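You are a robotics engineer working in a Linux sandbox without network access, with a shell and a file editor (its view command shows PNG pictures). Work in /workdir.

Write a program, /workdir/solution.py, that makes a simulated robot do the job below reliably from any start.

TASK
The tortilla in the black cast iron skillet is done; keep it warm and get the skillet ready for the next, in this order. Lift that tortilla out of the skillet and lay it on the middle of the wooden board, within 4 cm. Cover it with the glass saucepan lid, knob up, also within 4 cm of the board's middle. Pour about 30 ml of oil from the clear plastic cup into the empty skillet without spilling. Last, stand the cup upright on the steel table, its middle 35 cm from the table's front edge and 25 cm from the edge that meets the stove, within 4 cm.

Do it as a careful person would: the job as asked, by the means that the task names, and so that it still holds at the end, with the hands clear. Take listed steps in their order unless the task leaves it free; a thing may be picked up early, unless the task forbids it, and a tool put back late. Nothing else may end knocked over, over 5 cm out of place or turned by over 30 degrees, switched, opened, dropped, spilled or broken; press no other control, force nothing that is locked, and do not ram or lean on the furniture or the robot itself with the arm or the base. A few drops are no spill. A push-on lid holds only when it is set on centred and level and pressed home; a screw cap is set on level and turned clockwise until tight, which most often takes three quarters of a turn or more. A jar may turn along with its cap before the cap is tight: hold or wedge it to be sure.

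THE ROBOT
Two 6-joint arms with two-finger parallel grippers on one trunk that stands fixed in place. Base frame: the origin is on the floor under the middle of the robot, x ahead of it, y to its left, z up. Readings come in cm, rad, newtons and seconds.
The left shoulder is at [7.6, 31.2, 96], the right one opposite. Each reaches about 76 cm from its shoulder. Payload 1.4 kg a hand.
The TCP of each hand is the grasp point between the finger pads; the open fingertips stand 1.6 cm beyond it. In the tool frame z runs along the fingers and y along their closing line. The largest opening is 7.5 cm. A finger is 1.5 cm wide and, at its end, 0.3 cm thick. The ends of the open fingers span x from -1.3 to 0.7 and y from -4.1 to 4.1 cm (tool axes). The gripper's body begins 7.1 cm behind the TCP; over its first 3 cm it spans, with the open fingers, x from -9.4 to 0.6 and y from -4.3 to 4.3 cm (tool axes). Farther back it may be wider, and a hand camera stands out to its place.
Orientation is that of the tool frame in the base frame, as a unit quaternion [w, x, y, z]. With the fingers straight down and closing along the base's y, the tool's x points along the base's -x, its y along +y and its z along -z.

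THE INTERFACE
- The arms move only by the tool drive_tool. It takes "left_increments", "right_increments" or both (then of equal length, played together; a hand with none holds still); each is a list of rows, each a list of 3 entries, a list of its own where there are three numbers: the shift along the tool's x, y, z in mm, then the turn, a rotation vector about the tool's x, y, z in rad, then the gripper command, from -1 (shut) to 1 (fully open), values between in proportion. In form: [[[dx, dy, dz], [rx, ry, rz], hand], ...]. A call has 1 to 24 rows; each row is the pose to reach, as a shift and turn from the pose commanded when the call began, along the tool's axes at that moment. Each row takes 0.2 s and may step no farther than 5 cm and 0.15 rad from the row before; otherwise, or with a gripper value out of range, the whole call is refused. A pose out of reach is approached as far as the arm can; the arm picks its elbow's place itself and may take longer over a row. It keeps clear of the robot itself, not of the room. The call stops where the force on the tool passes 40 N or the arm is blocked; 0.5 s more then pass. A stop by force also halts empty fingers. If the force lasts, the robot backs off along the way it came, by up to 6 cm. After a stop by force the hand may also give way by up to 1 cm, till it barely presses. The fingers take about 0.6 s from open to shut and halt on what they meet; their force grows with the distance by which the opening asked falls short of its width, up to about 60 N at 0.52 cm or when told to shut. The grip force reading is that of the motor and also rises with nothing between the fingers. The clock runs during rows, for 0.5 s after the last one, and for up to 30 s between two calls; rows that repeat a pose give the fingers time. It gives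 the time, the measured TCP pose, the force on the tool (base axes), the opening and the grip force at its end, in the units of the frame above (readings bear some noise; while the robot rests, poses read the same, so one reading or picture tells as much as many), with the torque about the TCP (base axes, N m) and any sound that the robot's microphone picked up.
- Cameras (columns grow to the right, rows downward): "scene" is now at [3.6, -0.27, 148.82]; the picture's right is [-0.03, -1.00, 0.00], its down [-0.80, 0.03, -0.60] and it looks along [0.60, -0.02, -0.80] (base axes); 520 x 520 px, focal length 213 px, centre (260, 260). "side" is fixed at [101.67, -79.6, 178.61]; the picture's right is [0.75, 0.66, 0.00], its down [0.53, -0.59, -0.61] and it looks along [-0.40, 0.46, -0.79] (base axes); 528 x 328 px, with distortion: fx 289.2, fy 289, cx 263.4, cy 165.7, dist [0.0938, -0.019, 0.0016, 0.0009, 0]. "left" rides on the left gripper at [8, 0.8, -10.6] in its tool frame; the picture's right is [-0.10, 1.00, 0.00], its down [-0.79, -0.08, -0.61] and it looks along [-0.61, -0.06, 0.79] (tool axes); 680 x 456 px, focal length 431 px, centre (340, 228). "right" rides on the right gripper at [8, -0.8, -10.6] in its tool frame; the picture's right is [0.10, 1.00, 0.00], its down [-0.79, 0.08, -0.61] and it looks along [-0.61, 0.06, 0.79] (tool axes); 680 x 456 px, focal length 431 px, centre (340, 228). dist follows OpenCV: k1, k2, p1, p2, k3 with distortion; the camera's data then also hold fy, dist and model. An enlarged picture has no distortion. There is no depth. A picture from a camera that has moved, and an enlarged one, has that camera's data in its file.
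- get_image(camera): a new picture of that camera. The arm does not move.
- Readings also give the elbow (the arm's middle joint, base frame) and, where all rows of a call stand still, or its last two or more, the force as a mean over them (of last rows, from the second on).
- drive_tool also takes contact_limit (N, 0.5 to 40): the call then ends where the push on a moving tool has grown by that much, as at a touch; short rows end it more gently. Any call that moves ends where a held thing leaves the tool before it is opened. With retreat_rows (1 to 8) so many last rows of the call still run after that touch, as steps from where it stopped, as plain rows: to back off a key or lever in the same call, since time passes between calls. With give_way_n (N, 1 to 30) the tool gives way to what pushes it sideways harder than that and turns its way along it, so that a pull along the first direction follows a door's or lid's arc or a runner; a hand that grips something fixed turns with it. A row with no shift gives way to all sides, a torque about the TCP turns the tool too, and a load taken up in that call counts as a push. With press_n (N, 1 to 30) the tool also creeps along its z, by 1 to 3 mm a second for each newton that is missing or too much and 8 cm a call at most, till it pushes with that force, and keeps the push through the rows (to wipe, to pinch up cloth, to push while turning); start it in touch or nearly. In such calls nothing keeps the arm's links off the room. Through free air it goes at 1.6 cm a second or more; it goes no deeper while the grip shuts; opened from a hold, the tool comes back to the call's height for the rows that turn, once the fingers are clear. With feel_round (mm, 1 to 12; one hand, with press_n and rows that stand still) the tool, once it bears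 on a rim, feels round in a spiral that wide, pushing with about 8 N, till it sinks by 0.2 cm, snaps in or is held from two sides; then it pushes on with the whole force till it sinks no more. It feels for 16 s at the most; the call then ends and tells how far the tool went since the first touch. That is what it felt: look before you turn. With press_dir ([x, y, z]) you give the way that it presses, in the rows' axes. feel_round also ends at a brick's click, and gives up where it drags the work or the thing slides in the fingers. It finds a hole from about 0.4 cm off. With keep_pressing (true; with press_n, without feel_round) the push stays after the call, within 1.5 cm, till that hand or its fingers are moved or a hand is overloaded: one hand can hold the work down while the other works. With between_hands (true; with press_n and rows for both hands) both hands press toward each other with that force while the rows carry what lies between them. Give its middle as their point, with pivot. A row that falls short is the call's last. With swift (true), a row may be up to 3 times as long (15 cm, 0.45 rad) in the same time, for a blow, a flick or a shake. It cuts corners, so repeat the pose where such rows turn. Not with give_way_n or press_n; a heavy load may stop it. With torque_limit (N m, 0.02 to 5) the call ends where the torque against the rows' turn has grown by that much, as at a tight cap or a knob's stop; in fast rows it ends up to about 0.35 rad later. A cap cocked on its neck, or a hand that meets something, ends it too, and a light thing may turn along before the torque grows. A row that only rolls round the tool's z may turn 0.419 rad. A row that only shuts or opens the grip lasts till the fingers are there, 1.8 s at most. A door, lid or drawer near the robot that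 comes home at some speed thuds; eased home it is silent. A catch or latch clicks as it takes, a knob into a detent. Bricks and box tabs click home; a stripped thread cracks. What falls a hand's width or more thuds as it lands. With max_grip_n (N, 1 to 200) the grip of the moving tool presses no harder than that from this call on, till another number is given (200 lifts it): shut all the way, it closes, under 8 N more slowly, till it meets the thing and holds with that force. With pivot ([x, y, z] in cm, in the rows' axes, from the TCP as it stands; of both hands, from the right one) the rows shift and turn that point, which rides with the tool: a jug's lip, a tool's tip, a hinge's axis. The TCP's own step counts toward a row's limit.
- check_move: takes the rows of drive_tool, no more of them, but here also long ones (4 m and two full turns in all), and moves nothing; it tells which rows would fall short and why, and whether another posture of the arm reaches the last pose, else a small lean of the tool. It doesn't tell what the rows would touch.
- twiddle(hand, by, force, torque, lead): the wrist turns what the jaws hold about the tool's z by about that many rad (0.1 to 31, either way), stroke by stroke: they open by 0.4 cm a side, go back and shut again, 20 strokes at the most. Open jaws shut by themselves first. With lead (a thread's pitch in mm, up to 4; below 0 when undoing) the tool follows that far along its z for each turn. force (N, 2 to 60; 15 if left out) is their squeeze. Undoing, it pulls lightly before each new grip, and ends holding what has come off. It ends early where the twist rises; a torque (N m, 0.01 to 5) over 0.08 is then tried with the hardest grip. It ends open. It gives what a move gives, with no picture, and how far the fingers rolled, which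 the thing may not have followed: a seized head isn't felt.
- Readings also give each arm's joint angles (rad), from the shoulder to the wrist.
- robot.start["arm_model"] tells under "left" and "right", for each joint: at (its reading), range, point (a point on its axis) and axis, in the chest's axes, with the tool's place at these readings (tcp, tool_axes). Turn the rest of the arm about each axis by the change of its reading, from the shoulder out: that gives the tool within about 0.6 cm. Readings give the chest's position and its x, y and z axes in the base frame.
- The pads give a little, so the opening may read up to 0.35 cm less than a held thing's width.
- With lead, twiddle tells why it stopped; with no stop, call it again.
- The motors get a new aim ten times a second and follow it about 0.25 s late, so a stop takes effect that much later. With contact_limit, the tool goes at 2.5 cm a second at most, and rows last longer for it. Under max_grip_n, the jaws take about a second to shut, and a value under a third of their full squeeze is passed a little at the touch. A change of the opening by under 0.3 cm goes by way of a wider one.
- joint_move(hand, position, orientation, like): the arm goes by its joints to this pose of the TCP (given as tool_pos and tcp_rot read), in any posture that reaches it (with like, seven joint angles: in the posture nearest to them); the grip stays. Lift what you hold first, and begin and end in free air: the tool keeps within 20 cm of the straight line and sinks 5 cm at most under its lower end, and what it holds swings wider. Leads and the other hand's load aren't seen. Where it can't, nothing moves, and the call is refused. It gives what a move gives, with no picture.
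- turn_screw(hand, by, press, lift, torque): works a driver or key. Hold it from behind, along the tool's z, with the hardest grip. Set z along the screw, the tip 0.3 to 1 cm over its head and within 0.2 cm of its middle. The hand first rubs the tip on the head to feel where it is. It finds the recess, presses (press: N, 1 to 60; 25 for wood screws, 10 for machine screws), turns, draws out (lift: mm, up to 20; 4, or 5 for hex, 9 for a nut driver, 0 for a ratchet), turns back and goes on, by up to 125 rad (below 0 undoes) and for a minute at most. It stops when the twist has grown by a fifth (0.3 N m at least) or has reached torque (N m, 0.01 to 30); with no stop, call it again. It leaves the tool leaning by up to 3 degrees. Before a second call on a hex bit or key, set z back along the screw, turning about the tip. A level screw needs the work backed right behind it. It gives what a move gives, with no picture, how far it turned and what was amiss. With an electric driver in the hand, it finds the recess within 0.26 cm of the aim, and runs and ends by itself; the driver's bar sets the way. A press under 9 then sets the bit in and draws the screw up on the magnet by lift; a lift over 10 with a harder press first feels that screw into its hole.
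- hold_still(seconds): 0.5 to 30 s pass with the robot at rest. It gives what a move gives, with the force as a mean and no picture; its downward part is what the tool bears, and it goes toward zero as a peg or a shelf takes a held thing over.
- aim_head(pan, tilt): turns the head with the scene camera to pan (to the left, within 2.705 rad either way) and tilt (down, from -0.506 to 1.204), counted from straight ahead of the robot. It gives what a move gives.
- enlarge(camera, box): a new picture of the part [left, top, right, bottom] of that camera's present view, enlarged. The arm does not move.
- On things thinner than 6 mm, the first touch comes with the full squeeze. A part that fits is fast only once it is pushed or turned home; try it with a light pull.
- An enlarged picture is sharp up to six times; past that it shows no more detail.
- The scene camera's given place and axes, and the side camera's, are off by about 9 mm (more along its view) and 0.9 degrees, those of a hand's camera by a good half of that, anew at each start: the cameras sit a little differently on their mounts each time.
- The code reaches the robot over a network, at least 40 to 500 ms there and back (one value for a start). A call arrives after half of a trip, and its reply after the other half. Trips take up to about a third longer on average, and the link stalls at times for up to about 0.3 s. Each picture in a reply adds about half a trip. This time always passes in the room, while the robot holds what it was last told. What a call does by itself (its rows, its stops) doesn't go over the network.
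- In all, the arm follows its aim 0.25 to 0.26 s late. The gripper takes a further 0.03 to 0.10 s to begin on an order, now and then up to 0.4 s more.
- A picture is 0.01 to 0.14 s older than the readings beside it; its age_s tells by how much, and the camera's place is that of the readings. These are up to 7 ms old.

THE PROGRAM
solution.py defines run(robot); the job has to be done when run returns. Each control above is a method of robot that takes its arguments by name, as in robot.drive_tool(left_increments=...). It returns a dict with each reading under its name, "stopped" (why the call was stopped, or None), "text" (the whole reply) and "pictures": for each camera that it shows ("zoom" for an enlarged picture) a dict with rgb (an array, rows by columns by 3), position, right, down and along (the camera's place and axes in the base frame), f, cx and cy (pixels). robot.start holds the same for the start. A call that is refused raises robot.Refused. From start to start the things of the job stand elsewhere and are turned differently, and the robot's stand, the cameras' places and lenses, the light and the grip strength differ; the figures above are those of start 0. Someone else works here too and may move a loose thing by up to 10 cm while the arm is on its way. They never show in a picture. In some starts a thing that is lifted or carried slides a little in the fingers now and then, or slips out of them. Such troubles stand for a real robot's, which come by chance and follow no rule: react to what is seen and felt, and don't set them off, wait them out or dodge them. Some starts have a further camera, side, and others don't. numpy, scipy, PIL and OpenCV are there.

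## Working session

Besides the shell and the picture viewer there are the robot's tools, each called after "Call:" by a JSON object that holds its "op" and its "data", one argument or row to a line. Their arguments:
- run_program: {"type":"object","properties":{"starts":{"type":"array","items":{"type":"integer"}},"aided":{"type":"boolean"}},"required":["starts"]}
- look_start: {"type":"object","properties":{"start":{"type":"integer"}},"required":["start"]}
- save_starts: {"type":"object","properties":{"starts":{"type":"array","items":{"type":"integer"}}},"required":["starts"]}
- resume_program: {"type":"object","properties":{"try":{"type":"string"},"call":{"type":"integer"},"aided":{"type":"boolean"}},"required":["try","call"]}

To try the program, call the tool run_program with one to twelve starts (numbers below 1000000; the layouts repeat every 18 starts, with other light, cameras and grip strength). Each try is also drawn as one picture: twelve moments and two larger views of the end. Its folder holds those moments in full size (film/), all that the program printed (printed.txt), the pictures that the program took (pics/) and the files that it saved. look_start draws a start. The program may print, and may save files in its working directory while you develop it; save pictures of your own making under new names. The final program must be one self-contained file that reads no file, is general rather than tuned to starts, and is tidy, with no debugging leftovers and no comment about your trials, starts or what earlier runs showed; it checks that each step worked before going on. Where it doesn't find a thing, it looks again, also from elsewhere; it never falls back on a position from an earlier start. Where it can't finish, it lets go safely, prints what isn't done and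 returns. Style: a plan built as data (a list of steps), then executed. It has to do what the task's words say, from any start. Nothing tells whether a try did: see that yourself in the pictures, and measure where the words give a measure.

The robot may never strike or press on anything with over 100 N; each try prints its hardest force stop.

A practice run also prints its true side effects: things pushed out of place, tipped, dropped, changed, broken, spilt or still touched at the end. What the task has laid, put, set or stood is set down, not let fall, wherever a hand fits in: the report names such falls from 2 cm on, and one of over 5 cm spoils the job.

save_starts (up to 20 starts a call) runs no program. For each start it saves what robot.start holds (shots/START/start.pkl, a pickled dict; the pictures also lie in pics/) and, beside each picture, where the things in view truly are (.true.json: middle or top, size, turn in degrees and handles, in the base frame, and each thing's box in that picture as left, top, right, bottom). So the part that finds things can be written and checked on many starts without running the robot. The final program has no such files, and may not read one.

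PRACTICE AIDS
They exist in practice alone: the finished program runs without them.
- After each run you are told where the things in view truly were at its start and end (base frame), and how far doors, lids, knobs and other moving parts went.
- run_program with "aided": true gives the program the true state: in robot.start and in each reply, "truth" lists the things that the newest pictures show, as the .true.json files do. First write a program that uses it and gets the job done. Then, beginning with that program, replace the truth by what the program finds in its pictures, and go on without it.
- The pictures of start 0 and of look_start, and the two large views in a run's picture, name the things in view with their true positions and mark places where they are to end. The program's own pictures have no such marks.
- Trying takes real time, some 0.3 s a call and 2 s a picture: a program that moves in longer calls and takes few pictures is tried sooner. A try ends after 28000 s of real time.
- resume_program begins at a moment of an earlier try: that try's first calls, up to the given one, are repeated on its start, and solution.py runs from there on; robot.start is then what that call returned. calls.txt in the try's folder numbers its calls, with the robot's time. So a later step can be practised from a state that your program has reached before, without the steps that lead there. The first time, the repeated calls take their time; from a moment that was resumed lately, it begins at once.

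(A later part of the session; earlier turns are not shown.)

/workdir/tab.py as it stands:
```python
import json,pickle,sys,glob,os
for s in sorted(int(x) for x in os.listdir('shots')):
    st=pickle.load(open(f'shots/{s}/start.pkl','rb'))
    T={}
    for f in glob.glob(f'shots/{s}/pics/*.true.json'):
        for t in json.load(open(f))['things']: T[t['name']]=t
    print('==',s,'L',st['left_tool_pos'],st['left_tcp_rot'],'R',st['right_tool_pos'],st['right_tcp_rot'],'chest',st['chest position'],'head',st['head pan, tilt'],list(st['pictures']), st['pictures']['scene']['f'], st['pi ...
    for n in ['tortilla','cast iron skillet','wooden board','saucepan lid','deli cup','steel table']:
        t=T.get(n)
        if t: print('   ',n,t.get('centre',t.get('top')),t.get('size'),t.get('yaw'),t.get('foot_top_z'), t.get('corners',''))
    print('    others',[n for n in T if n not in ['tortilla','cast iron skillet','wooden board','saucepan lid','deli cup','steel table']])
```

View /workdir/pics/a.png

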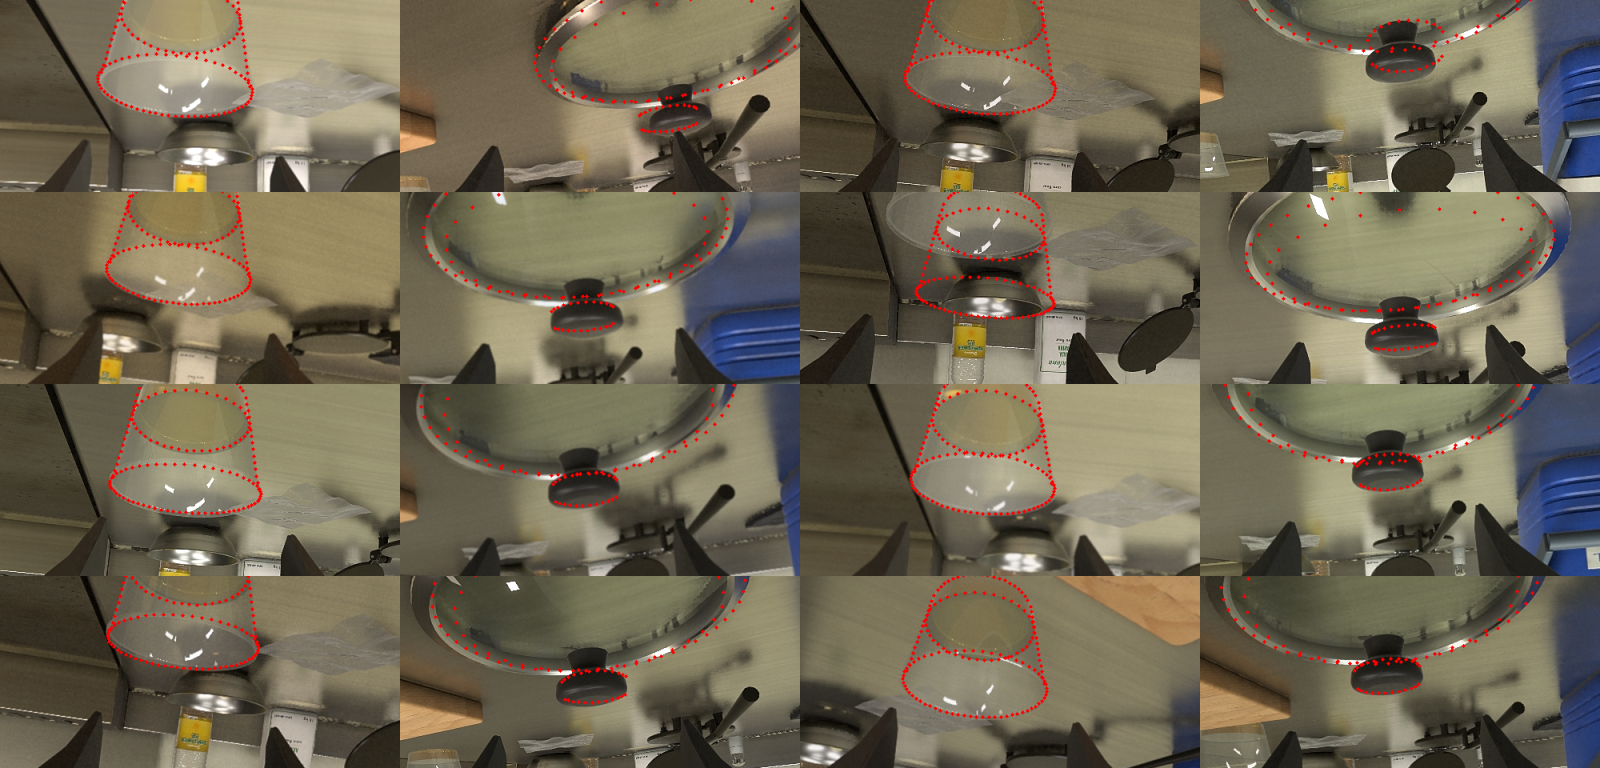

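```bash
cd /workdir && ls && for f in src/*.py; do echo "=== $f"; cat $f; done
```

```text
dev
pics
runs
shots
solution.py
src
start0
tab.py
=== src/10_geometry.py
import cv2
import numpy as np
from scipy.ndimage import gaussian_filter
from scipy.optimize import least_squares, minimize
from scipy.spatial.transform import Rotation

UP = np.array([0.0, 0.0, 1.0])
rad = np.radians


class Trouble(Exception):
    """A step did not work out."""


# ---------------------------------------------------------------- geometry

def unit(v):
    v = np.asarray(v, float)
    return v / np.linalg.norm(v)


def at(xy, z):
    return np.array([xy[0], xy[1], z], float)


def apart(a, b):
    """Distance between two points, seen from above."""
    return float(np.hypot(a[0] - b[0], a[1] - b[1]))


def heading(azimuth):
    return np.array([np.cos(azimuth), np.sin(azimuth), 0.0])


def turn(axis, angle):
    return Rotation.from_rotvec(unit(axis) * angle).as_matrix()


def rotvec(matrix):
    return Rotation.from_matrix(matrix).as_rotvec()


def from_rotvec(vector):
    return Rotation.from_rotvec(vector).as_matrix()


def leaning(azimuth, lean):
    """Tool axes with a level closing line and the fingers `lean` off the vertical, toward `azimuth`."""
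    z = np.sin(lean) * heading(azimuth) - np.cos(lean) * UP
    y = heading(azimuth + np.pi / 2)
    return np.column_stack([np.cross(y, z), y, z])


=== src/20_arm.py
# ---------------------------------------------------------------- the arms

class Chain:
    """Forward and inverse kinematics of one arm."""

    ELBOW_STRAIGHT = 0.25

    def __init__(self, model, chest):
        self.joints = [i for i, axis in enumerate(model["axis"]) if np.linalg.norm(axis) > 0.5]
        self.zero = np.array(model["at"])[self.joints]
        self.low, self.high = np.array(model["range"])[self.joints].T
        self.low[2] = self.ELBOW_STRAIGHT
        self.points = np.array(model["point"])[self.joints] + chest
        self.axes = np.array([unit(model["axis"][i]) for i in self.joints])
        self.tcp = np.array(model["tcp"]) + chest
        self.tool = Rotation.from_matrix(np.array(model["tool_axes"]).T).as_matrix()
        self.foot = self.points[0]

    def forward(self, angles):
        R, t, points, axes = np.eye(3), np.zeros(3), [], []
        steps = from_rotvec(self.axes * (angles - self.zero)[:, None])
        for point, axis, step in zip(self.points, self.axes, steps):
            points.append(R @ point + t)
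            axes.append(R @ axis)
            t = t + R @ (point - step @ point)
            R = R @ step
        return R @ self.tcp + t, R @ self.tool, np.array(points), np.array(axes)

    def solve(self, p, R):
        """Joint angles for a pose, or None if it is out of reach."""
        angles = np.array([self.axes[0, 2] * self.azimuth(p), 0.7, 1.2, 0.6, 1.57, 0.0])
        for _ in range(20):
            tcp, tool, points, axes = self.forward(angles)
            miss = np.r_[p - tcp, 20 * rotvec(R @ tool.T)]
            if np.linalg.norm(miss) < 0.05:
                return angles
            J = np.vstack([np.cross(axes, tcp - points).T, 20 * axes.T])
            step = J.T @ np.linalg.solve(J @ J.T + 0.3 * np.eye(6), miss)
            angles = np.clip(angles + step * min(1.0, 0.5 / np.abs(step).max()), self.low, self.high)
        return None

    def reaches(self, p, R, bend=0.5):
        """Whether the pose leaves the elbow bent by `bend` and the other joints off their ends."""
        angles = self.solve(p, R)
        if angles is None or angles[2] < self.ELBOW_STRAIGHT + bend:
            return False
        return bool(np.all(np.minimum(angles - self.low, self.high - angles) > 0.1))

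    def azimuth(self, p):
        return float(np.arctan2(p[1] - self.foot[1], p[0] - self.foot[0]))


class Arm:
    """One arm, driven in the base frame. `aim` is the pose that it has last been told."""

    def __init__(self, link, hand):
        self.link, self.hand = link, hand
        self.chain = Chain(link.robot.start["arm_model"][hand], np.array(link.state["chest position"]))
        self.aim = self.pose()
        self.grip = 1.0

    def reading(self, name):
        return self.link.state[f"{self.hand}_{name}"]

    def pose(self):
        w, x, y, z = self.reading("tcp_rot")
        return np.array(self.reading("tool_pos")), Rotation.from_quat([x, y, z, w]).as_matrix()

    def gap(self):
        return self.reading("finger_gap")

    def follow(self, poses, **options):
        """Runs through the poses, one a row. Returns why it stopped early, or None."""
        for first in range(0, len(poses), 24):
            part = poses[first:first + 24]
            p0, R0 = self.aim
            rows = [[(10 * R0.T @ (p - p0)).tolist(), rotvec(R0.T @ R).tolist(), self.grip] for p, R in part]
            reply = self.link.call("drive_tool", **{f"{self.hand}_increments": rows}, **options)
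            short = "out of reach" in reply["text"]
            self.aim = self.pose() if reply["stopped"] or short else part[-1]
            if reply["stopped"] or short:
                return reply["stopped"] or "out of reach"
        return None

    def sweep(self, p, R, pace):
        """Poses from the aim to (p, R), swinging round the arm's foot and easing in and out."""
        foot, (p0, R0) = self.chain.foot, self.aim
        a0, a1 = self.chain.azimuth(p0), self.chain.azimuth(p)
        r0, r1 = apart(p0, foot), apart(p, foot)
        own = turn(UP, -a0) @ R0
        twist = rotvec(turn(UP, -a1) @ R @ own.T)
        length = np.linalg.norm([r1 - r0, (a1 - a0) * max(r0, r1), p[2] - p0[2]])
        angle = np.linalg.norm(twist) + abs(a1 - a0)
        count = max(2, int(np.ceil(1.6 * max(length / 4.5, angle / 0.14) / pace)))
        poses = []
        for s in (1 - np.cos(np.pi * np.arange(1, count + 1) / count)) / 2:
            a = a0 + s * (a1 - a0)
            place = at(foot + (r0 + s * (r1 - r0)) * heading(a), p0[2] + s * (p[2] - p0[2]))
            poses.append((place, turn(UP, a) @ from_rotvec(s * twist) @ own))
        return poses

    def move(self, p, R=None, pace=1.0, **options):
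        return self.follow(self.sweep(np.asarray(p, float), self.aim[1] if R is None else R, pace), **options)

    def settle(self, p, R, within=0.3, rounds=4):
        """Leads the aim on until the soft joints have brought the tool itself to (p, R)."""
        for _ in range(rounds):
            here, axes = self.pose()
            twist = rotvec(R @ axes.T)
            if np.linalg.norm(p - here) < within and np.linalg.norm(twist) < rad(1.5):
                break
            if self.move(self.aim[0] + p - here, from_rotvec(0.7 * twist) @ self.aim[1], pace=0.5):
                break

    def fingers(self, opening, **options):
        """Opens to `opening` cm; 0 shuts with a full squeeze."""
        self.grip = float(np.clip(opening / 3.75 - 1, -1, 1))
        return self.follow([self.aim] * 4, **options)


=== src/30_view.py
# ---------------------------------------------------------------- pictures

class View:
    """A picture with its camera. `fix` corrects the camera's axes, in the camera's own frame."""

    def __init__(self, picture, fix=np.eye(3)):
        self.rgb = np.asarray(picture["rgb"], np.float32)
        self.eye = np.asarray(picture["position"], float)
        self.axes = np.column_stack([picture["right"], picture["down"], picture["along"]]) @ fix
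        self.f = float(picture["f"])
        self.middle = np.array([picture["cx"], picture["cy"]]) - 0.5

    def project(self, points):
        d = (np.asarray(points, float) - self.eye) @ self.axes
        return self.middle + self.f * d[..., :2] / np.maximum(d[..., 2:], 1e-3)

    def ray(self, pixels):
        d = (np.asarray(pixels, float) - self.middle) / self.f
        return d @ self.axes[:, :2].T + self.axes[:, 2]

    def on_plane(self, pixels, z):
        d = self.ray(pixels)
        return self.eye + d * (z - self.eye[2]) / d[..., 2:]

    def scale(self, point):
        """Pixels to the cm at a point."""
        return self.f / np.linalg.norm(point - self.eye)

    def sample(self, image, points, outside=0.0):
        """Values of `image` at a table (rows by columns) of points."""
        uv = self.project(points).astype(np.float32)
        return cv2.remap(image, uv[..., 0], uv[..., 1], cv2.INTER_LINEAR,
                         borderMode=cv2.BORDER_CONSTANT, borderValue=(outside,) * 4)

    def logs(self, blur=0.7):
        """The picture as logarithms, in which light and colour cast are mere offsets."""
        return np.log(cv2.GaussianBlur(self.rgb, (0, 0), blur) + 6)

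    def edges(self, blur):
        """Each pixel's edge as a vector of at most unit length, at twice the angle of its normal."""
        logs = self.logs(blur)
        logs = np.dstack([logs, 1.5 * (logs[..., 1] - logs[..., 2])])
        gx, gy = cv2.Sobel(logs, -1, 1, 0), cv2.Sobel(logs, -1, 0, 1)
        xx, yy, xy = (gx * gx).sum(2), (gy * gy).sum(2), (gx * gy).sum(2)
        return np.dstack([xx - yy, 2 * xy]) / (xx + yy + 2 * np.median(xx + yy) + 1e-6)[..., None]


def grid(centre, half, step):
    """Points of a level square round `centre`."""
    ticks = np.arange(-half, half + step / 2, step)
    x, y = np.meshgrid(ticks, ticks, indexing="ij")
    return centre + np.dstack([x, y, 0 * x])


def circle(radius, z, count=60, span=(0, 2 * np.pi)):
    """An arc round the vertical axis, as points and their tangents."""
    a = span[0] + (span[1] - span[0]) * (np.arange(count) + 0.5) / count
    return np.stack([np.column_stack([radius * np.cos(a), radius * np.sin(a), np.full(count, z)]),
                     np.column_stack([-np.sin(a), np.cos(a), np.zeros(count)])], axis=1)


def segment(start, end, count=15):
    points = np.linspace(start, end, count)
    return np.stack([points, np.tile(unit(end - start), (count, 1))], axis=1)


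def agreement(view, edges, outline, places):
    """How well the picture's edges follow an outline set at each of the places: 1 at best, 0 by chance."""
    scores = []
    for part in np.array_split(places.reshape(-1, 3), 1 + places.size // 12000):
        points = part[:, None] + outline[:, 0]
        along = view.project(points + 0.05 * outline[:, 1]) - view.project(points)
        tx, ty = along[..., 0], along[..., 1]
        seen = view.sample(edges, points)
        scores.append((((ty * ty - tx * tx) * seen[..., 0] - 2 * tx * ty * seen[..., 1])
                       / (tx * tx + ty * ty + 1e-12)).mean(1))
    return np.concatenate(scores).reshape(places.shape[:-1])


def peaks(scores, places, count, spacing):
    """The best places, no two nearer than `spacing`."""
    scores, places = scores.ravel().copy(), places.reshape(-1, 3)
    found = []
    for _ in range(count):
        best = int(np.argmax(scores))
        found.append(places[best])
        scores[np.linalg.norm(places - places[best], axis=1) < spacing] = -np.inf
    return found


def blobs(mask, least):
    """Masks of the connected patches of at least `least` pixels, the largest first."""
    count, labels, stats, _ = cv2.connectedComponentsWithStats(mask.astype(np.uint8), connectivity=4)
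    order = sorted(range(1, count), key=lambda i: -stats[i, cv2.CC_STAT_AREA])
    return [labels == i for i in order if stats[i, cv2.CC_STAT_AREA] >= least]


def disc(size):
    return cv2.getStructuringElement(cv2.MORPH_ELLIPSE, (size, size))


def opened(mask, size):
    return cv2.morphologyEx(mask.astype(np.uint8), cv2.MORPH_OPEN, disc(size)) > 0


def grown(mask, size):
    return cv2.dilate(mask.astype(np.uint8), disc(size)) > 0
```

```bash
cd /workdir && cat dev/collect.py dev/off.py dev/mont.py; python3 tab.py; ls runs; nproc
```

```text
import json
np.set_printoptions(precision=2,suppress=True,linewidth=200)
class Link:
    def __init__(s,robot): s.robot=robot; s.state=robot.start; s.T={}; s.note(robot.start)
    def note(s,r):
        for t in r.get('truth') or []: s.T[t['name']]=t
    def call(s,name,**kw):
        r=getattr(s.robot,name)(**kw); s.note(r)
        if 'left_tool_pos' in r: s.state=r
        if r['stopped'] or 'out of reach' in r['text']: print('!!',r['stopped'],[l for l in r['text'].split('\n') if 'reach' in l])
        return r
def run(robot):
    L=Link(robot); A={h:Arm(L,h) for h in ('left','right')}; out={}
    sc=robot.start['pictures']['scene']; f=sc['f']; eye=np.array([4,0,149.])
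    def keep(name,pic):
        cv2.imwrite(name+'.png',pic['rgb'][...,::-1])
        d={k:(v.tolist() if hasattr(v,'tolist') else v) for k,v in pic.items() if k!='rgb'}
        d['T']={k:L.T[k] for k in ('tortilla','wooden board','saucepan lid','deli cup','cast iron skillet','middle drawer') if k in L.T}
        d['poses']={h:[x.tolist() for x in A[h].pose()] for h in A}
        json.dump(d,open(name+'.json','w'))
    def zoom(name,P,r):
        d=np.array(P)-eye; L.call('aim_head',pan=float(np.arctan2(d[1],d[0])),tilt=float(min(1.2,np.arctan2(-d[2],np.hypot(*d[:2])))))
        w=int(min(260,f*r/np.linalg.norm(d)))
        keep(name,L.call('enlarge',camera='scene',box=[260-w,260-w,260+w,260+w])['pictures']['zoom'])
    def park(a):
        sg=1 if a.hand=='left' else -1
        p,R=a.pose()
        if p[2]<100: a.move(at(p,102))
        a.move(at(a.chain.foot+27*heading(sg*0.9),105),leaning(sg*0.9,rad(20)))
    def lean_for(a,p,az,lo=5):
        for t in range(lo,75,2):
            if a.chain.reaches(p,leaning(az,rad(t))): return leaning(az,rad(t))
    for a in A.values(): park(a)
    zoom('wide',[55,-12,90],70)
    C=lambda n: np.array(L.T[n]['centre'])
    zoom('mid',[62,-12,90],36)
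    zoom('board',C('wooden board'),27); zoom('pan',C('tortilla'),24); zoom('lid',C('saucepan lid'),18); zoom('cup',C('deli cup'),12)
    for h,dy in (('right',-4),('left',10)):
        a=A[h]; p=at(C('wooden board')+[-4,dy,0],97); az=a.chain.azimuth(p); R=lean_for(a,p+6*UP,az)
        a.grip=-1.; a.move(p+6*UP,R); a.move(p,R); print(h,'tip',p,a.pose()[0])
        zoom('tip_'+h,a.pose()[0],8); keep('tiphand_'+h,L.call('get_image',camera=h)['pictures'][h])
        a.grip=1.; a.move(p+6*UP,R)
        if h=='right':
            c=C('deli cup'); az=a.chain.azimuth(c); p=at(c-12*heading(az),105); R=lean_for(a,p,az,35)
            a.move(p,R); keep('cuphand',L.call('get_image',camera=h)['pictures'][h]); print('cup',C('deli cup'),c)
        else:
            c=C('saucepan lid'); az=a.chain.azimuth(c); R=leaning(az,rad(48))
            a.move(at(c-6*heading(az),105),R); a.move(at(c-6*heading(az),100),R)
            keep('lidhand',L.call('get_image',camera=h)['pictures'][h]); zoom('lidhover',c,18); print('lid',C('saucepan lid'),c)
        park(a)
import json,glob,os,sys,time
for f in sorted(glob.glob('/workdir/src/[0-5]*.py')): exec(open(f).read())
from PIL import Image
np.set_printoptions(precision=2,suppress=True,linewidth=200)
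def load(f):
    f=f.replace('.png','')
    d=json.load(open(f+'.json')); d['rgb']=np.array(Image.open(f+'.png').convert('RGB')); return d
RUNS=sorted(glob.glob('/workdir/runs/010_start*'))
def show(ims,name='/workdir/pics/a.png',cols=4,size=400):
    ims=[np.clip(np.nan_to_num(np.asarray(i,float)),0,255).astype(np.uint8) for i in ims]
    ims=[np.dstack([i]*3) if i.ndim==2 else i for i in ims]
    ims=[cv2.resize(i,(size,int(size*i.shape[0]/i.shape[1])),interpolation=cv2.INTER_AREA) for i in ims]
    h=max(i.shape[0] for i in ims); W=np.zeros((h*((len(ims)+cols-1)//cols),cols*size,3),np.uint8)
    for k,i in enumerate(ims): W[k//cols*h:k//cols*h+i.shape[0],k%cols*size:(k%cols+1)*size]=i
    Image.fromarray(W).save(name)
def dots(v,P,col=(255,0,0),im=None,r=1):
    im=np.ascontiguousarray(v.rgb.astype(np.uint8)) if im is None else im
    for u in v.project(P).reshape(-1,2): cv2.circle(im,(int(round(u[0])),int(round(u[1]))),r,col,-1)
    return im
import sys
from PIL import Image, ImageDraw
out=sys.argv[1]; cols=int(sys.argv[2]); size=int(sys.argv[3]); fs=sys.argv[4:]
ims=[Image.open(f).convert('RGB') for f in fs]
ims=[im.resize((size,int(size*im.height/im.width)),Image.LANCZOS) for im in ims]
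h=max(im.height for im in ims); rows=(len(ims)+cols-1)//cols
W=Image.new('RGB',(cols*size,rows*h))
for i,(im,f) in enumerate(zip(ims,fs)):
    ImageDraw.Draw(im).text((3,3),'/'.join(x for x in f.split('/')[-3:] if x!='pics'),fill=(255,255,0))
    W.paste(im,(i%cols*size,i//cols*h))
W.save(out)
== 0 L [23.62, 46.29, 103.44] [-0.002, -0.003, 1.0, 0.004] R [29.0, -37.72, 88.43] [-0.005, -0.005, 1.0, -0.002] chest [-0.0, 0.01, 95.99] head [-0.033, 0.922] ['scene', 'right', 'left', 'side'] 212.7 430.9
    tortilla [56.0, -42.5, 90.6] None None None [[63.0, -42.5, 90.6], [57.0, -35.4, 90.6], [49.2, -41.6, 90.6], [56.0, -49.6, 90.6]]
    cast iron skillet [59.0, -48.3, 93.4] [38.3, 25.7, 6.8] -59.0 [90.0, 96.8] 
    wooden board [44.0, -8.0, 91.1] [36.0, 25.0, 2.2] -90.0 [90.0, 92.2] 
    saucepan lid [44.1, 29.1, 92.9] [18.0, 18.0, 5.8] 1.0 [90.0, 95.8] 
    deli cup [68.1, -8.7, 93.8] [11.6, 11.3, 7.7] 8.0 [90.0, 97.7] 
    steel table [70.0, 48.1, 90.0] [150.0, 76.0] -90.0 None 
    others ['board', 'hot plate knob', 'middle drawer', 'cooler handle', 'offset spatula', 'right drawer']
== 1 L [23.77, 46.16, 103.39] [0.004, -0.004, 1.0, -0.001] R [37.86, -40.87, 88.45] [0.0, -0.004, 1.0, -0.002] chest [-0.01, -0.01, 95.98] head [0.007, 1.086] ['scene', 'right', 'left', 'side'] 198.1 430.9
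    tortilla [62.6, -41.2, 90.6] None None None [[69.8, -40.5, 90.6], [62.1, -34.3, 90.6], [55.8, -42.7, 90.6], [64.1, -48.0, 90.6]]
    cast iron skillet [58.2, -46.0, 93.4] [38.3, 25.7, 6.8] -129.0 [90.0, 96.8] 
    wooden board [44.0, -8.0, 91.1] [36.0, 25.0, 2.2] -90.0 [90.0, 92.2] 
    saucepan lid [37.8, 25.0, 92.9] [18.0, 18.0, 5.8] 76.0 [90.0, 95.8] 
    deli cup [64.7, -4.2, 93.8] [11.6, 11.3, 7.7] -100.0 [90.0, 97.7] 
    steel table [70.0, 48.1, 90.0] [150.0, 76.0] -90.0 None 
    others ['board', 'hot plate knob', 'middle drawer', 'cooler handle', 'offset spatula', 'right drawer']
== 2 L [23.68, 46.27, 103.42] [0.0, -0.003, 1.0, 0.004] R [29.35, -37.58, 88.41] [0.003, -0.005, 1.0, 0.003] chest [-0.01, -0.01, 96.0] head [-0.024, 0.761] ['scene', 'right', 'left', 'side'] 232.7 430.9
    tortilla [54.7, -43.7, 90.6] None None None [[60.0, -48.5, 90.6], [59.5, -38.5, 90.6], [50.1, -38.2, 90.6], [49.5, -48.1, 90.6]]
    cast iron skillet [61.1, -45.4, 93.4] [38.3, 25.7, 6.8] -12.0 [90.0, 96.8] 
    wooden board [44.0, -8.0, 91.1] [36.0, 25.0, 2.2] -90.0 [90.0, 92.2] 
    saucepan lid [47.0, 25.9, 92.9] [18.0, 18.0, 5.8] 24.0 [90.0, 95.8] 
    deli cup [71.0, -17.1, 93.8] [11.6, 11.3, 7.7] -160.0 [90.0, 97.7] 
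    steel table [70.0, 48.1, 90.0] [150.0, 76.0] -90.0 None 
    others ['board', 'hot plate knob', 'middle drawer', 'cooler handle', 'offset spatula', 'right drawer']
== 3 L [30.61, 29.78, 103.32] [0.003, 0.005, 1.0, -0.003] R [23.81, -46.12, 103.42] [0.005, 0.001, 1.0, 0.001] chest [0.0, 0.0, 96.01] head [-0.166, 0.728] ['scene', 'right', 'left', 'side'] 214.3 430.9
    tortilla [63.7, -53.2, 90.6] None None None [[69.7, -57.0, 90.6], [67.3, -47.4, 90.6], [57.2, -50.3, 90.6], [60.8, -59.6, 90.6]]
    cast iron skillet [57.1, -53.6, 93.4] [38.3, 25.7, 6.8] -173.0 [90.0, 96.8] 
    wooden board [44.0, -18.0, 91.1] [36.0, 25.0, 2.2] -90.0 [90.0, 92.2] 
    saucepan lid [51.0, 17.0, 92.9] [18.0, 18.0, 5.8] 7.0 [90.0, 95.8] 
    deli cup [73.6, -27.7, 93.8] [11.6, 11.3, 7.7] -179.0 [90.0, 97.7] 
    others ['board', 'middle drawer', 'hot plate knob', 'cooler handle', 'offset spatula', 'cooler lid']
== 4 L [30.33, 29.82, 103.22] [-0.008, 0.004, 1.0, -0.004] R [23.67, -46.23, 103.39] [-0.001, 0.004, 1.0, -0.003] chest [-0.01, -0.0, 96.0] head [-0.073, 0.827] ['scene', 'right', 'left', 'side'] 195.3 430.9
    tortilla [57.8, -50.6, 90.6] None None None [[64.8, -50.2, 90.6], [58.4, -43.4, 90.6], [51.0, -50.0, 90.6], [58.1, -57.7, 90.6]]
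    cast iron skillet [61.1, -56.2, 93.4] [38.3, 25.7, 6.8] -56.0 [90.0, 96.8] 
    wooden board [42.3, -16.4, 91.1] [36.0, 25.0, 2.2] -80.0 [90.0, 92.2] 
    saucepan lid [42.7, 22.6, 92.9] [18.0, 18.0, 5.8] -170.0 [90.0, 95.8] 
    deli cup [73.6, -23.5, 93.8] [11.6, 11.3, 7.7] 88.0 [90.0, 97.7] 
    steel table [70.0, 38.1, 90.0] [150.0, 76.0] -90.0 None 
    others ['board', 'middle drawer', 'hot plate knob', 'cooler handle', 'offset spatula', 'cooler lid']
== 5 L [30.79, 29.97, 88.49] [0.005, 0.004, 1.0, 0.002] R [29.9, -24.44, 88.42] [0.0, 0.001, 1.0, 0.003] chest [0.0, -0.01, 95.99] head [-0.024, 0.819] ['scene', 'right', 'left', 'side'] 254.6 430.9
    tortilla [59.0, -47.4, 90.6] None None None [[65.6, -45.2, 90.6], [56.8, -40.6, 90.6], [52.8, -50.3, 90.6], [62.1, -53.8, 90.6]]
    cast iron skillet [63.7, -51.9, 93.4] [38.3, 25.7, 6.8] -41.0 [90.0, 96.8] 
    wooden board [49.0, -13.0, 91.1] [36.0, 25.0, 2.2] -90.0 [90.0, 92.2] 
    saucepan lid [47.5, 28.4, 92.9] [18.0, 18.0, 5.8] 131.0 [90.0, 95.8] 
    deli cup [72.7, -14.9, 93.8] [11.6, 11.3, 7.7] -94.0 [90.0, 97.7] 
    others ['board', 'middle drawer', 'right drawer', 'hot plate knob', 'cooler handle']
== 6 L [24.86, 47.13, 102.74] [0.011, -0.002, 1.0, 0.012] R [37.62, -40.58, 88.46] [-0.004, -0.005, 1.0, 0.005] chest [-0.01, -0.01, 96.02] head [0.003, 0.801] ['scene', 'right', 'left', 'side'] 242.6 430.9
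    tortilla [64.2, -40.0, 90.6] None None None [[70.5, -43.4, 90.6], [67.6, -33.9, 90.6], [58.5, -35.8, 90.6], [60.2, -45.6, 90.6]]
    cast iron skillet [70.8, -40.1, 93.4] [38.3, 25.7, 6.8] 2.0 [90.0, 96.8] 
    wooden board [44.0, -8.0, 91.1] [36.0, 25.0, 2.2] -90.0 [90.0, 92.2] 
    saucepan lid [51.1, 27.5, 92.9] [18.0, 18.0, 5.8] -93.0 [90.0, 95.8] 
    deli cup [74.2, -20.5, 93.8] [11.6, 11.3, 7.7] -9.0 [90.0, 97.7] 
    others ['board', 'hot plate knob', 'middle drawer', 'cooler handle', 'offset spatula', 'right drawer']
== 7 L [23.71, 46.23, 103.42] [0.0, -0.002, 1.0, 0.003] R [29.22, -37.61, 88.36] [0.0, -0.004, 1.0, 0.002] chest [0.0, 0.02, 95.99] head [0.052, 0.993] ['scene', 'right', 'left', 'side'] 220.6 430.9
    tortilla [58.2, -43.1, 90.6] None None None [[64.5, -46.3, 90.6], [62.2, -37.2, 90.6], [52.5, -39.2, 90.6], [55.1, -49.4, 90.6]]
    cast iron skillet [59.2, -49.6, 93.4] [38.3, 25.7, 6.8] -78.0 [90.0, 96.8] 
    wooden board [44.0, -8.0, 91.1] [36.0, 25.0, 2.2] -90.0 [90.0, 92.2] 
    saucepan lid [40.6, 30.8, 92.9] [18.0, 18.0, 5.8] -113.0 [90.0, 95.8] 
    deli cup [67.4, -7.4, 93.8] [11.6, 11.3, 7.7] 73.0 [90.0, 97.7] 
    steel table [70.0, 48.1, 90.0] [150.0, 76.0] -90.0 None 
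    others ['board', 'hot plate knob', 'middle drawer', 'cooler handle', 'offset spatula', 'right drawer']
== 8 L [30.67, 30.09, 88.47] [0.003, -0.001, 1.0, -0.002] R [29.99, -24.57, 88.42] [0.003, 0.0, 1.0, -0.003] chest [-0.01, -0.01, 96.01] head [-0.084, 0.702] ['scene', 'right', 'left', 'side'] 249.4 430.9
    tortilla [64.4, -49.0, 90.6] None None None [[69.1, -54.2, 90.6], [69.7, -44.3, 90.6], [59.2, -44.6, 90.6], [59.8, -54.5, 90.6]]
    cast iron skillet [62.2, -55.2, 93.4] [38.3, 25.7, 6.8] -107.0 [90.0, 96.8] 
    wooden board [49.0, -13.0, 91.1] [36.0, 25.0, 2.2] -90.0 [90.0, 92.2] 
    saucepan lid [54.1, 21.3, 92.9] [18.0, 18.0, 5.8] -30.0 [90.0, 95.8] 
    deli cup [75.0, -23.5, 93.8] [11.6, 11.3, 7.7] -14.0 [90.0, 97.7] 
    others ['board', 'middle drawer', 'right drawer', 'hot plate knob', 'cooler handle']
== 9 L [30.58, 30.22, 103.32] [0.002, -0.001, 1.0, 0.003] R [23.67, -46.25, 103.45] [0.0, 0.003, 1.0, -0.003] chest [0.01, 0.0, 95.99] head [-0.08, 1.018] ['scene', 'right', 'left', 'side'] 265.3 430.9
    tortilla [57.9, -53.5, 90.6] None None None [[63.3, -57.8, 90.6], [63.0, -48.5, 90.6], [53.1, -48.5, 90.6], [53.5, -58.9, 90.6]]
    cast iron skillet [57.5, -60.0, 93.4] [38.3, 25.7, 6.8] -90.0 [90.0, 96.8] 
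    wooden board [41.3, -16.1, 91.1] [36.0, 25.0, 2.2] 88.0 [90.0, 92.2] 
    saucepan lid [44.3, 23.2, 92.9] [18.0, 18.0, 5.8] -43.0 [90.0, 95.8] 
    deli cup [71.8, -30.2, 93.8] [11.6, 11.3, 7.7] 104.0 [90.0, 97.7] 
    steel table [70.0, 38.1, 90.0] [150.0, 76.0] -90.0 None 
    others ['board', 'middle drawer', 'hot plate knob', 'cooler handle', 'offset spatula', 'cooler lid', 'beach cooler']
== 10 L [23.85, 46.47, 103.51] [0.005, -0.002, 1.0, 0.01] R [29.3, -37.8, 88.43] [0.001, -0.004, 1.0, -0.004] chest [-0.0, -0.01, 95.98] head [-0.014, 0.747] ['scene', 'right', 'left', 'side'] 199.4 430.9
    tortilla [54.4, -43.4, 90.6] None None None [[61.4, -43.8, 90.6], [55.8, -36.4, 90.6], [47.7, -42.1, 90.6], [54.0, -50.5, 90.6]]
    cast iron skillet [57.1, -49.4, 93.4] [38.3, 25.7, 6.8] -62.0 [90.0, 96.8] 
    wooden board [44.0, -8.0, 91.1] [36.0, 25.0, 2.2] -90.0 [90.0, 92.2] 
    saucepan lid [46.4, 29.6, 92.9] [18.0, 18.0, 5.8] -86.0 [90.0, 95.8] 
    deli cup [70.3, -12.4, 93.8] [11.6, 11.3, 7.7] 20.0 [90.0, 97.7] 
    steel table [70.0, 48.1, 90.0] [150.0, 76.0] -90.0 None 
    others ['board', 'hot plate knob', 'middle drawer', 'cooler handle', 'offset spatula', 'right drawer']
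== 11 L [23.61, 46.18, 103.37] [-0.003, -0.003, 1.0, 0.001] R [37.92, -40.68, 88.44] [0.002, -0.006, 1.0, 0.003] chest [0.0, 0.01, 96.0] head [0.054, 0.77] ['scene', 'right', 'left', 'side'] 206.7 430.9
    tortilla [62.7, -39.7, 90.6] None None None [[68.4, -43.7, 90.6], [66.8, -33.9, 90.6], [56.6, -36.4, 90.6], [59.3, -46.0, 90.6]]
    cast iron skillet [61.8, -46.2, 93.4] [38.3, 25.7, 6.8] -95.0 [90.0, 96.8] 
    wooden board [44.0, -8.0, 91.1] [36.0, 25.0, 2.2] -90.0 [90.0, 92.2] 
    saucepan lid [47.5, 27.9, 92.9] [18.0, 18.0, 5.8] 59.0 [90.0, 95.8] 
    deli cup [69.1, -11.9, 93.8] [11.6, 11.3, 7.7] -111.0 [90.0, 97.7] 
    others ['board', 'hot plate knob', 'middle drawer', 'cooler handle', 'offset spatula', 'right drawer']
== 12 L [23.68, 46.33, 103.47] [0.0, -0.003, 1.0, 0.005] R [29.43, -37.88, 88.43] [0.004, -0.005, 1.0, -0.005] chest [0.01, -0.01, 96.0] head [0.024, 0.768] ['scene', 'right', 'left', 'side'] 220.7 430.9
    tortilla [63.5, -43.5, 90.6] None None None [[70.0, -46.3, 90.6], [65.4, -36.9, 90.6], [56.6, -41.6, 90.6], [60.8, -50.0, 90.6]]
    cast iron skillet [57.0, -44.0, 93.4] [38.3, 25.7, 6.8] -172.0 [90.0, 96.8] 
    wooden board [44.0, -8.0, 91.1] [36.0, 25.0, 2.2] -90.0 [90.0, 92.2] 
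    saucepan lid [39.1, 26.0, 92.9] [18.0, 18.0, 5.8] -179.0 [90.0, 95.8] 
    deli cup [70.4, -14.7, 93.8] [11.6, 11.3, 7.7] 18.0 [90.0, 97.7] 
    others ['board', 'hot plate knob', 'middle drawer', 'cooler handle', 'offset spatula', 'right drawer']
== 13 L [23.68, 46.3, 103.48] [0.0, -0.002, 1.0, 0.005] R [29.25, -37.6, 88.41] [0.001, -0.003, 1.0, 0.003] chest [-0.01, -0.02, 95.99] head [0.019, 0.922] ['scene', 'right', 'left', 'side'] 213.3 430.9
    tortilla [55.7, -41.3, 90.6] None None None [[62.0, -44.6, 90.6], [59.7, -35.6, 90.6], [49.9, -37.2, 90.6], [52.5, -47.4, 90.6]]
    cast iron skillet [62.2, -42.2, 93.4] [38.3, 25.7, 6.8] -4.0 [90.0, 96.8] 
    wooden board [44.0, -8.0, 91.1] [36.0, 25.0, 2.2] -90.0 [90.0, 92.2] 
    saucepan lid [42.8, 24.4, 92.9] [18.0, 18.0, 5.8] -127.0 [90.0, 95.8] 
    deli cup [68.5, -15.0, 93.8] [11.6, 11.3, 7.7] 0.0 [90.0, 97.7] 
    steel table [70.0, 48.1, 90.0] [150.0, 76.0] -90.0 None 
    others ['board', 'hot plate knob', 'middle drawer', 'cooler handle', 'offset spatula', 'right drawer']
== 14 L [30.63, 30.0, 103.32] [0.003, 0.004, 1.0, 0.003] R [23.65, -46.26, 103.46] [-0.001, 0.004, 1.0, -0.004] chest [-0.0, -0.01, 95.99] head [-0.192, 0.73] ['scene', 'right', 'left', 'side'] 196.9 430.9
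    tortilla [54.7, -51.6, 90.6] None None None [[61.5, -50.0, 90.6], [53.1, -44.7, 90.6], [48.3, -53.9, 90.6], [57.2, -58.3, 90.6]]
    cast iron skillet [59.0, -56.6, 93.4] [38.3, 25.7, 6.8] -46.0 [90.0, 96.8] 
    wooden board [44.0, -18.0, 91.1] [36.0, 25.0, 2.2] -90.0 [90.0, 92.2] 
    saucepan lid [43.9, 17.2, 92.9] [18.0, 18.0, 5.8] -92.0 [90.0, 95.8] 
    deli cup [76.9, -29.7, 93.8] [11.6, 11.3, 7.7] -17.0 [90.0, 97.7] 
    others ['board', 'middle drawer', 'hot plate knob', 'cooler handle', 'offset spatula', 'cooler lid', 'beach cooler']
== 15 L [23.7, 46.25, 103.45] [0.0, -0.003, 1.0, 0.004] R [29.04, -37.52, 88.45] [-0.003, -0.004, 1.0, 0.004] chest [0.0, -0.0, 96.0] head [-0.061, 0.831] ['scene', 'right', 'left', 'side'] 268.6 430.9
    tortilla [57.8, -40.6, 90.6] None None None [[63.3, -45.0, 90.6], [62.1, -35.2, 90.6], [52.8, -35.5, 90.6], [52.8, -45.4, 90.6]]
    cast iron skillet [64.3, -41.0, 93.4] [38.3, 25.7, 6.8] 0.0 [90.0, 96.8] 
    wooden board [44.0, -8.0, 91.1] [36.0, 25.0, 2.2] -90.0 [90.0, 92.2] 
    saucepan lid [44.0, 21.0, 92.9] [18.0, 18.0, 5.8] -90.0 [90.0, 95.8] 
    deli cup [65.0, -15.0, 93.8] [11.6, 11.3, 7.7] -90.0 [90.0, 97.7] 
    steel table [70.0, 48.1, 90.0] [150.0, 76.0] -90.0 None 
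    others ['board', 'hot plate knob', 'middle drawer', 'cooler handle', 'offset spatula', 'right drawer']
== 16 L [23.71, 46.34, 103.49] [0.001, -0.002, 1.0, 0.006] R [37.86, -40.8, 88.5] [0.001, -0.006, 1.0, -0.001] chest [-0.01, 0.02, 96.01] head [0.075, 0.89] ['scene', 'right', 'left', 'side'] 207.4 430.9
    tortilla [61.8, -39.8, 90.6] None None None [[67.9, -43.4, 90.6], [66.2, -34.2, 90.6], [56.4, -35.7, 90.6], [58.3, -46.0, 90.6]]
    cast iron skillet [61.6, -46.4, 93.4] [38.3, 25.7, 6.8] -89.0 [90.0, 96.8] 
    wooden board [44.0, -8.0, 91.1] [36.0, 25.0, 2.2] -90.0 [90.0, 92.2] 
    saucepan lid [48.3, 32.3, 92.9] [18.0, 18.0, 5.8] 12.0 [90.0, 95.8] 
    deli cup [69.9, -16.5, 93.8] [11.6, 11.3, 7.7] -87.0 [90.0, 97.7] 
    others ['board', 'hot plate knob', 'middle drawer', 'cooler handle', 'offset spatula', 'right drawer']
== 17 L [23.62, 46.28, 103.44] [-0.002, -0.003, 1.0, 0.005] R [29.01, -37.66, 88.48] [-0.004, 0.002, 1.0, -0.003] chest [0.01, 0.01, 96.01] head [-0.052, 1.068] ['scene', 'right', 'left', 'side'] 194.4 430.9
    tortilla [57.8, -40.6, 90.6] None None None [[63.3, -45.0, 90.6], [62.1, -35.2, 90.6], [52.8, -35.5, 90.6], [52.8, -45.4, 90.6]]
    cast iron skillet [64.3, -41.0, 93.4] [38.3, 25.7, 6.8] 0.0 [90.0, 96.8] 
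    wooden board [44.0, -8.0, 91.1] [36.0, 25.0, 2.2] -90.0 [90.0, 92.2] 
    saucepan lid [44.0, 21.0, 92.9] [18.0, 18.0, 5.8] -90.0 [90.0, 95.8] 
    deli cup [65.0, -15.0, 93.8] [11.6, 11.3, 7.7] -90.0 [90.0, 97.7] 
    steel table [70.0, 48.1, 90.0] [150.0, 76.0] -90.0 None 
    others ['board', 'hot plate knob', 'middle drawer', 'cooler handle', 'offset spatula', 'right drawer']
002_start0
003_start0
004_start0
005_start0
006_start0
007_start0
008_start0
009_start0
010_start21
010_start22
010_start23
010_start24
010_start26
010_start27
010_start32
010_start37
2
```

```bash
cd /workdir && python3 dev/mont.py pics/a.png 4 450 runs/010_start2[1-4]/wide.png runs/010_start2[1-4]/mid.png
```

```text
(no output)
```

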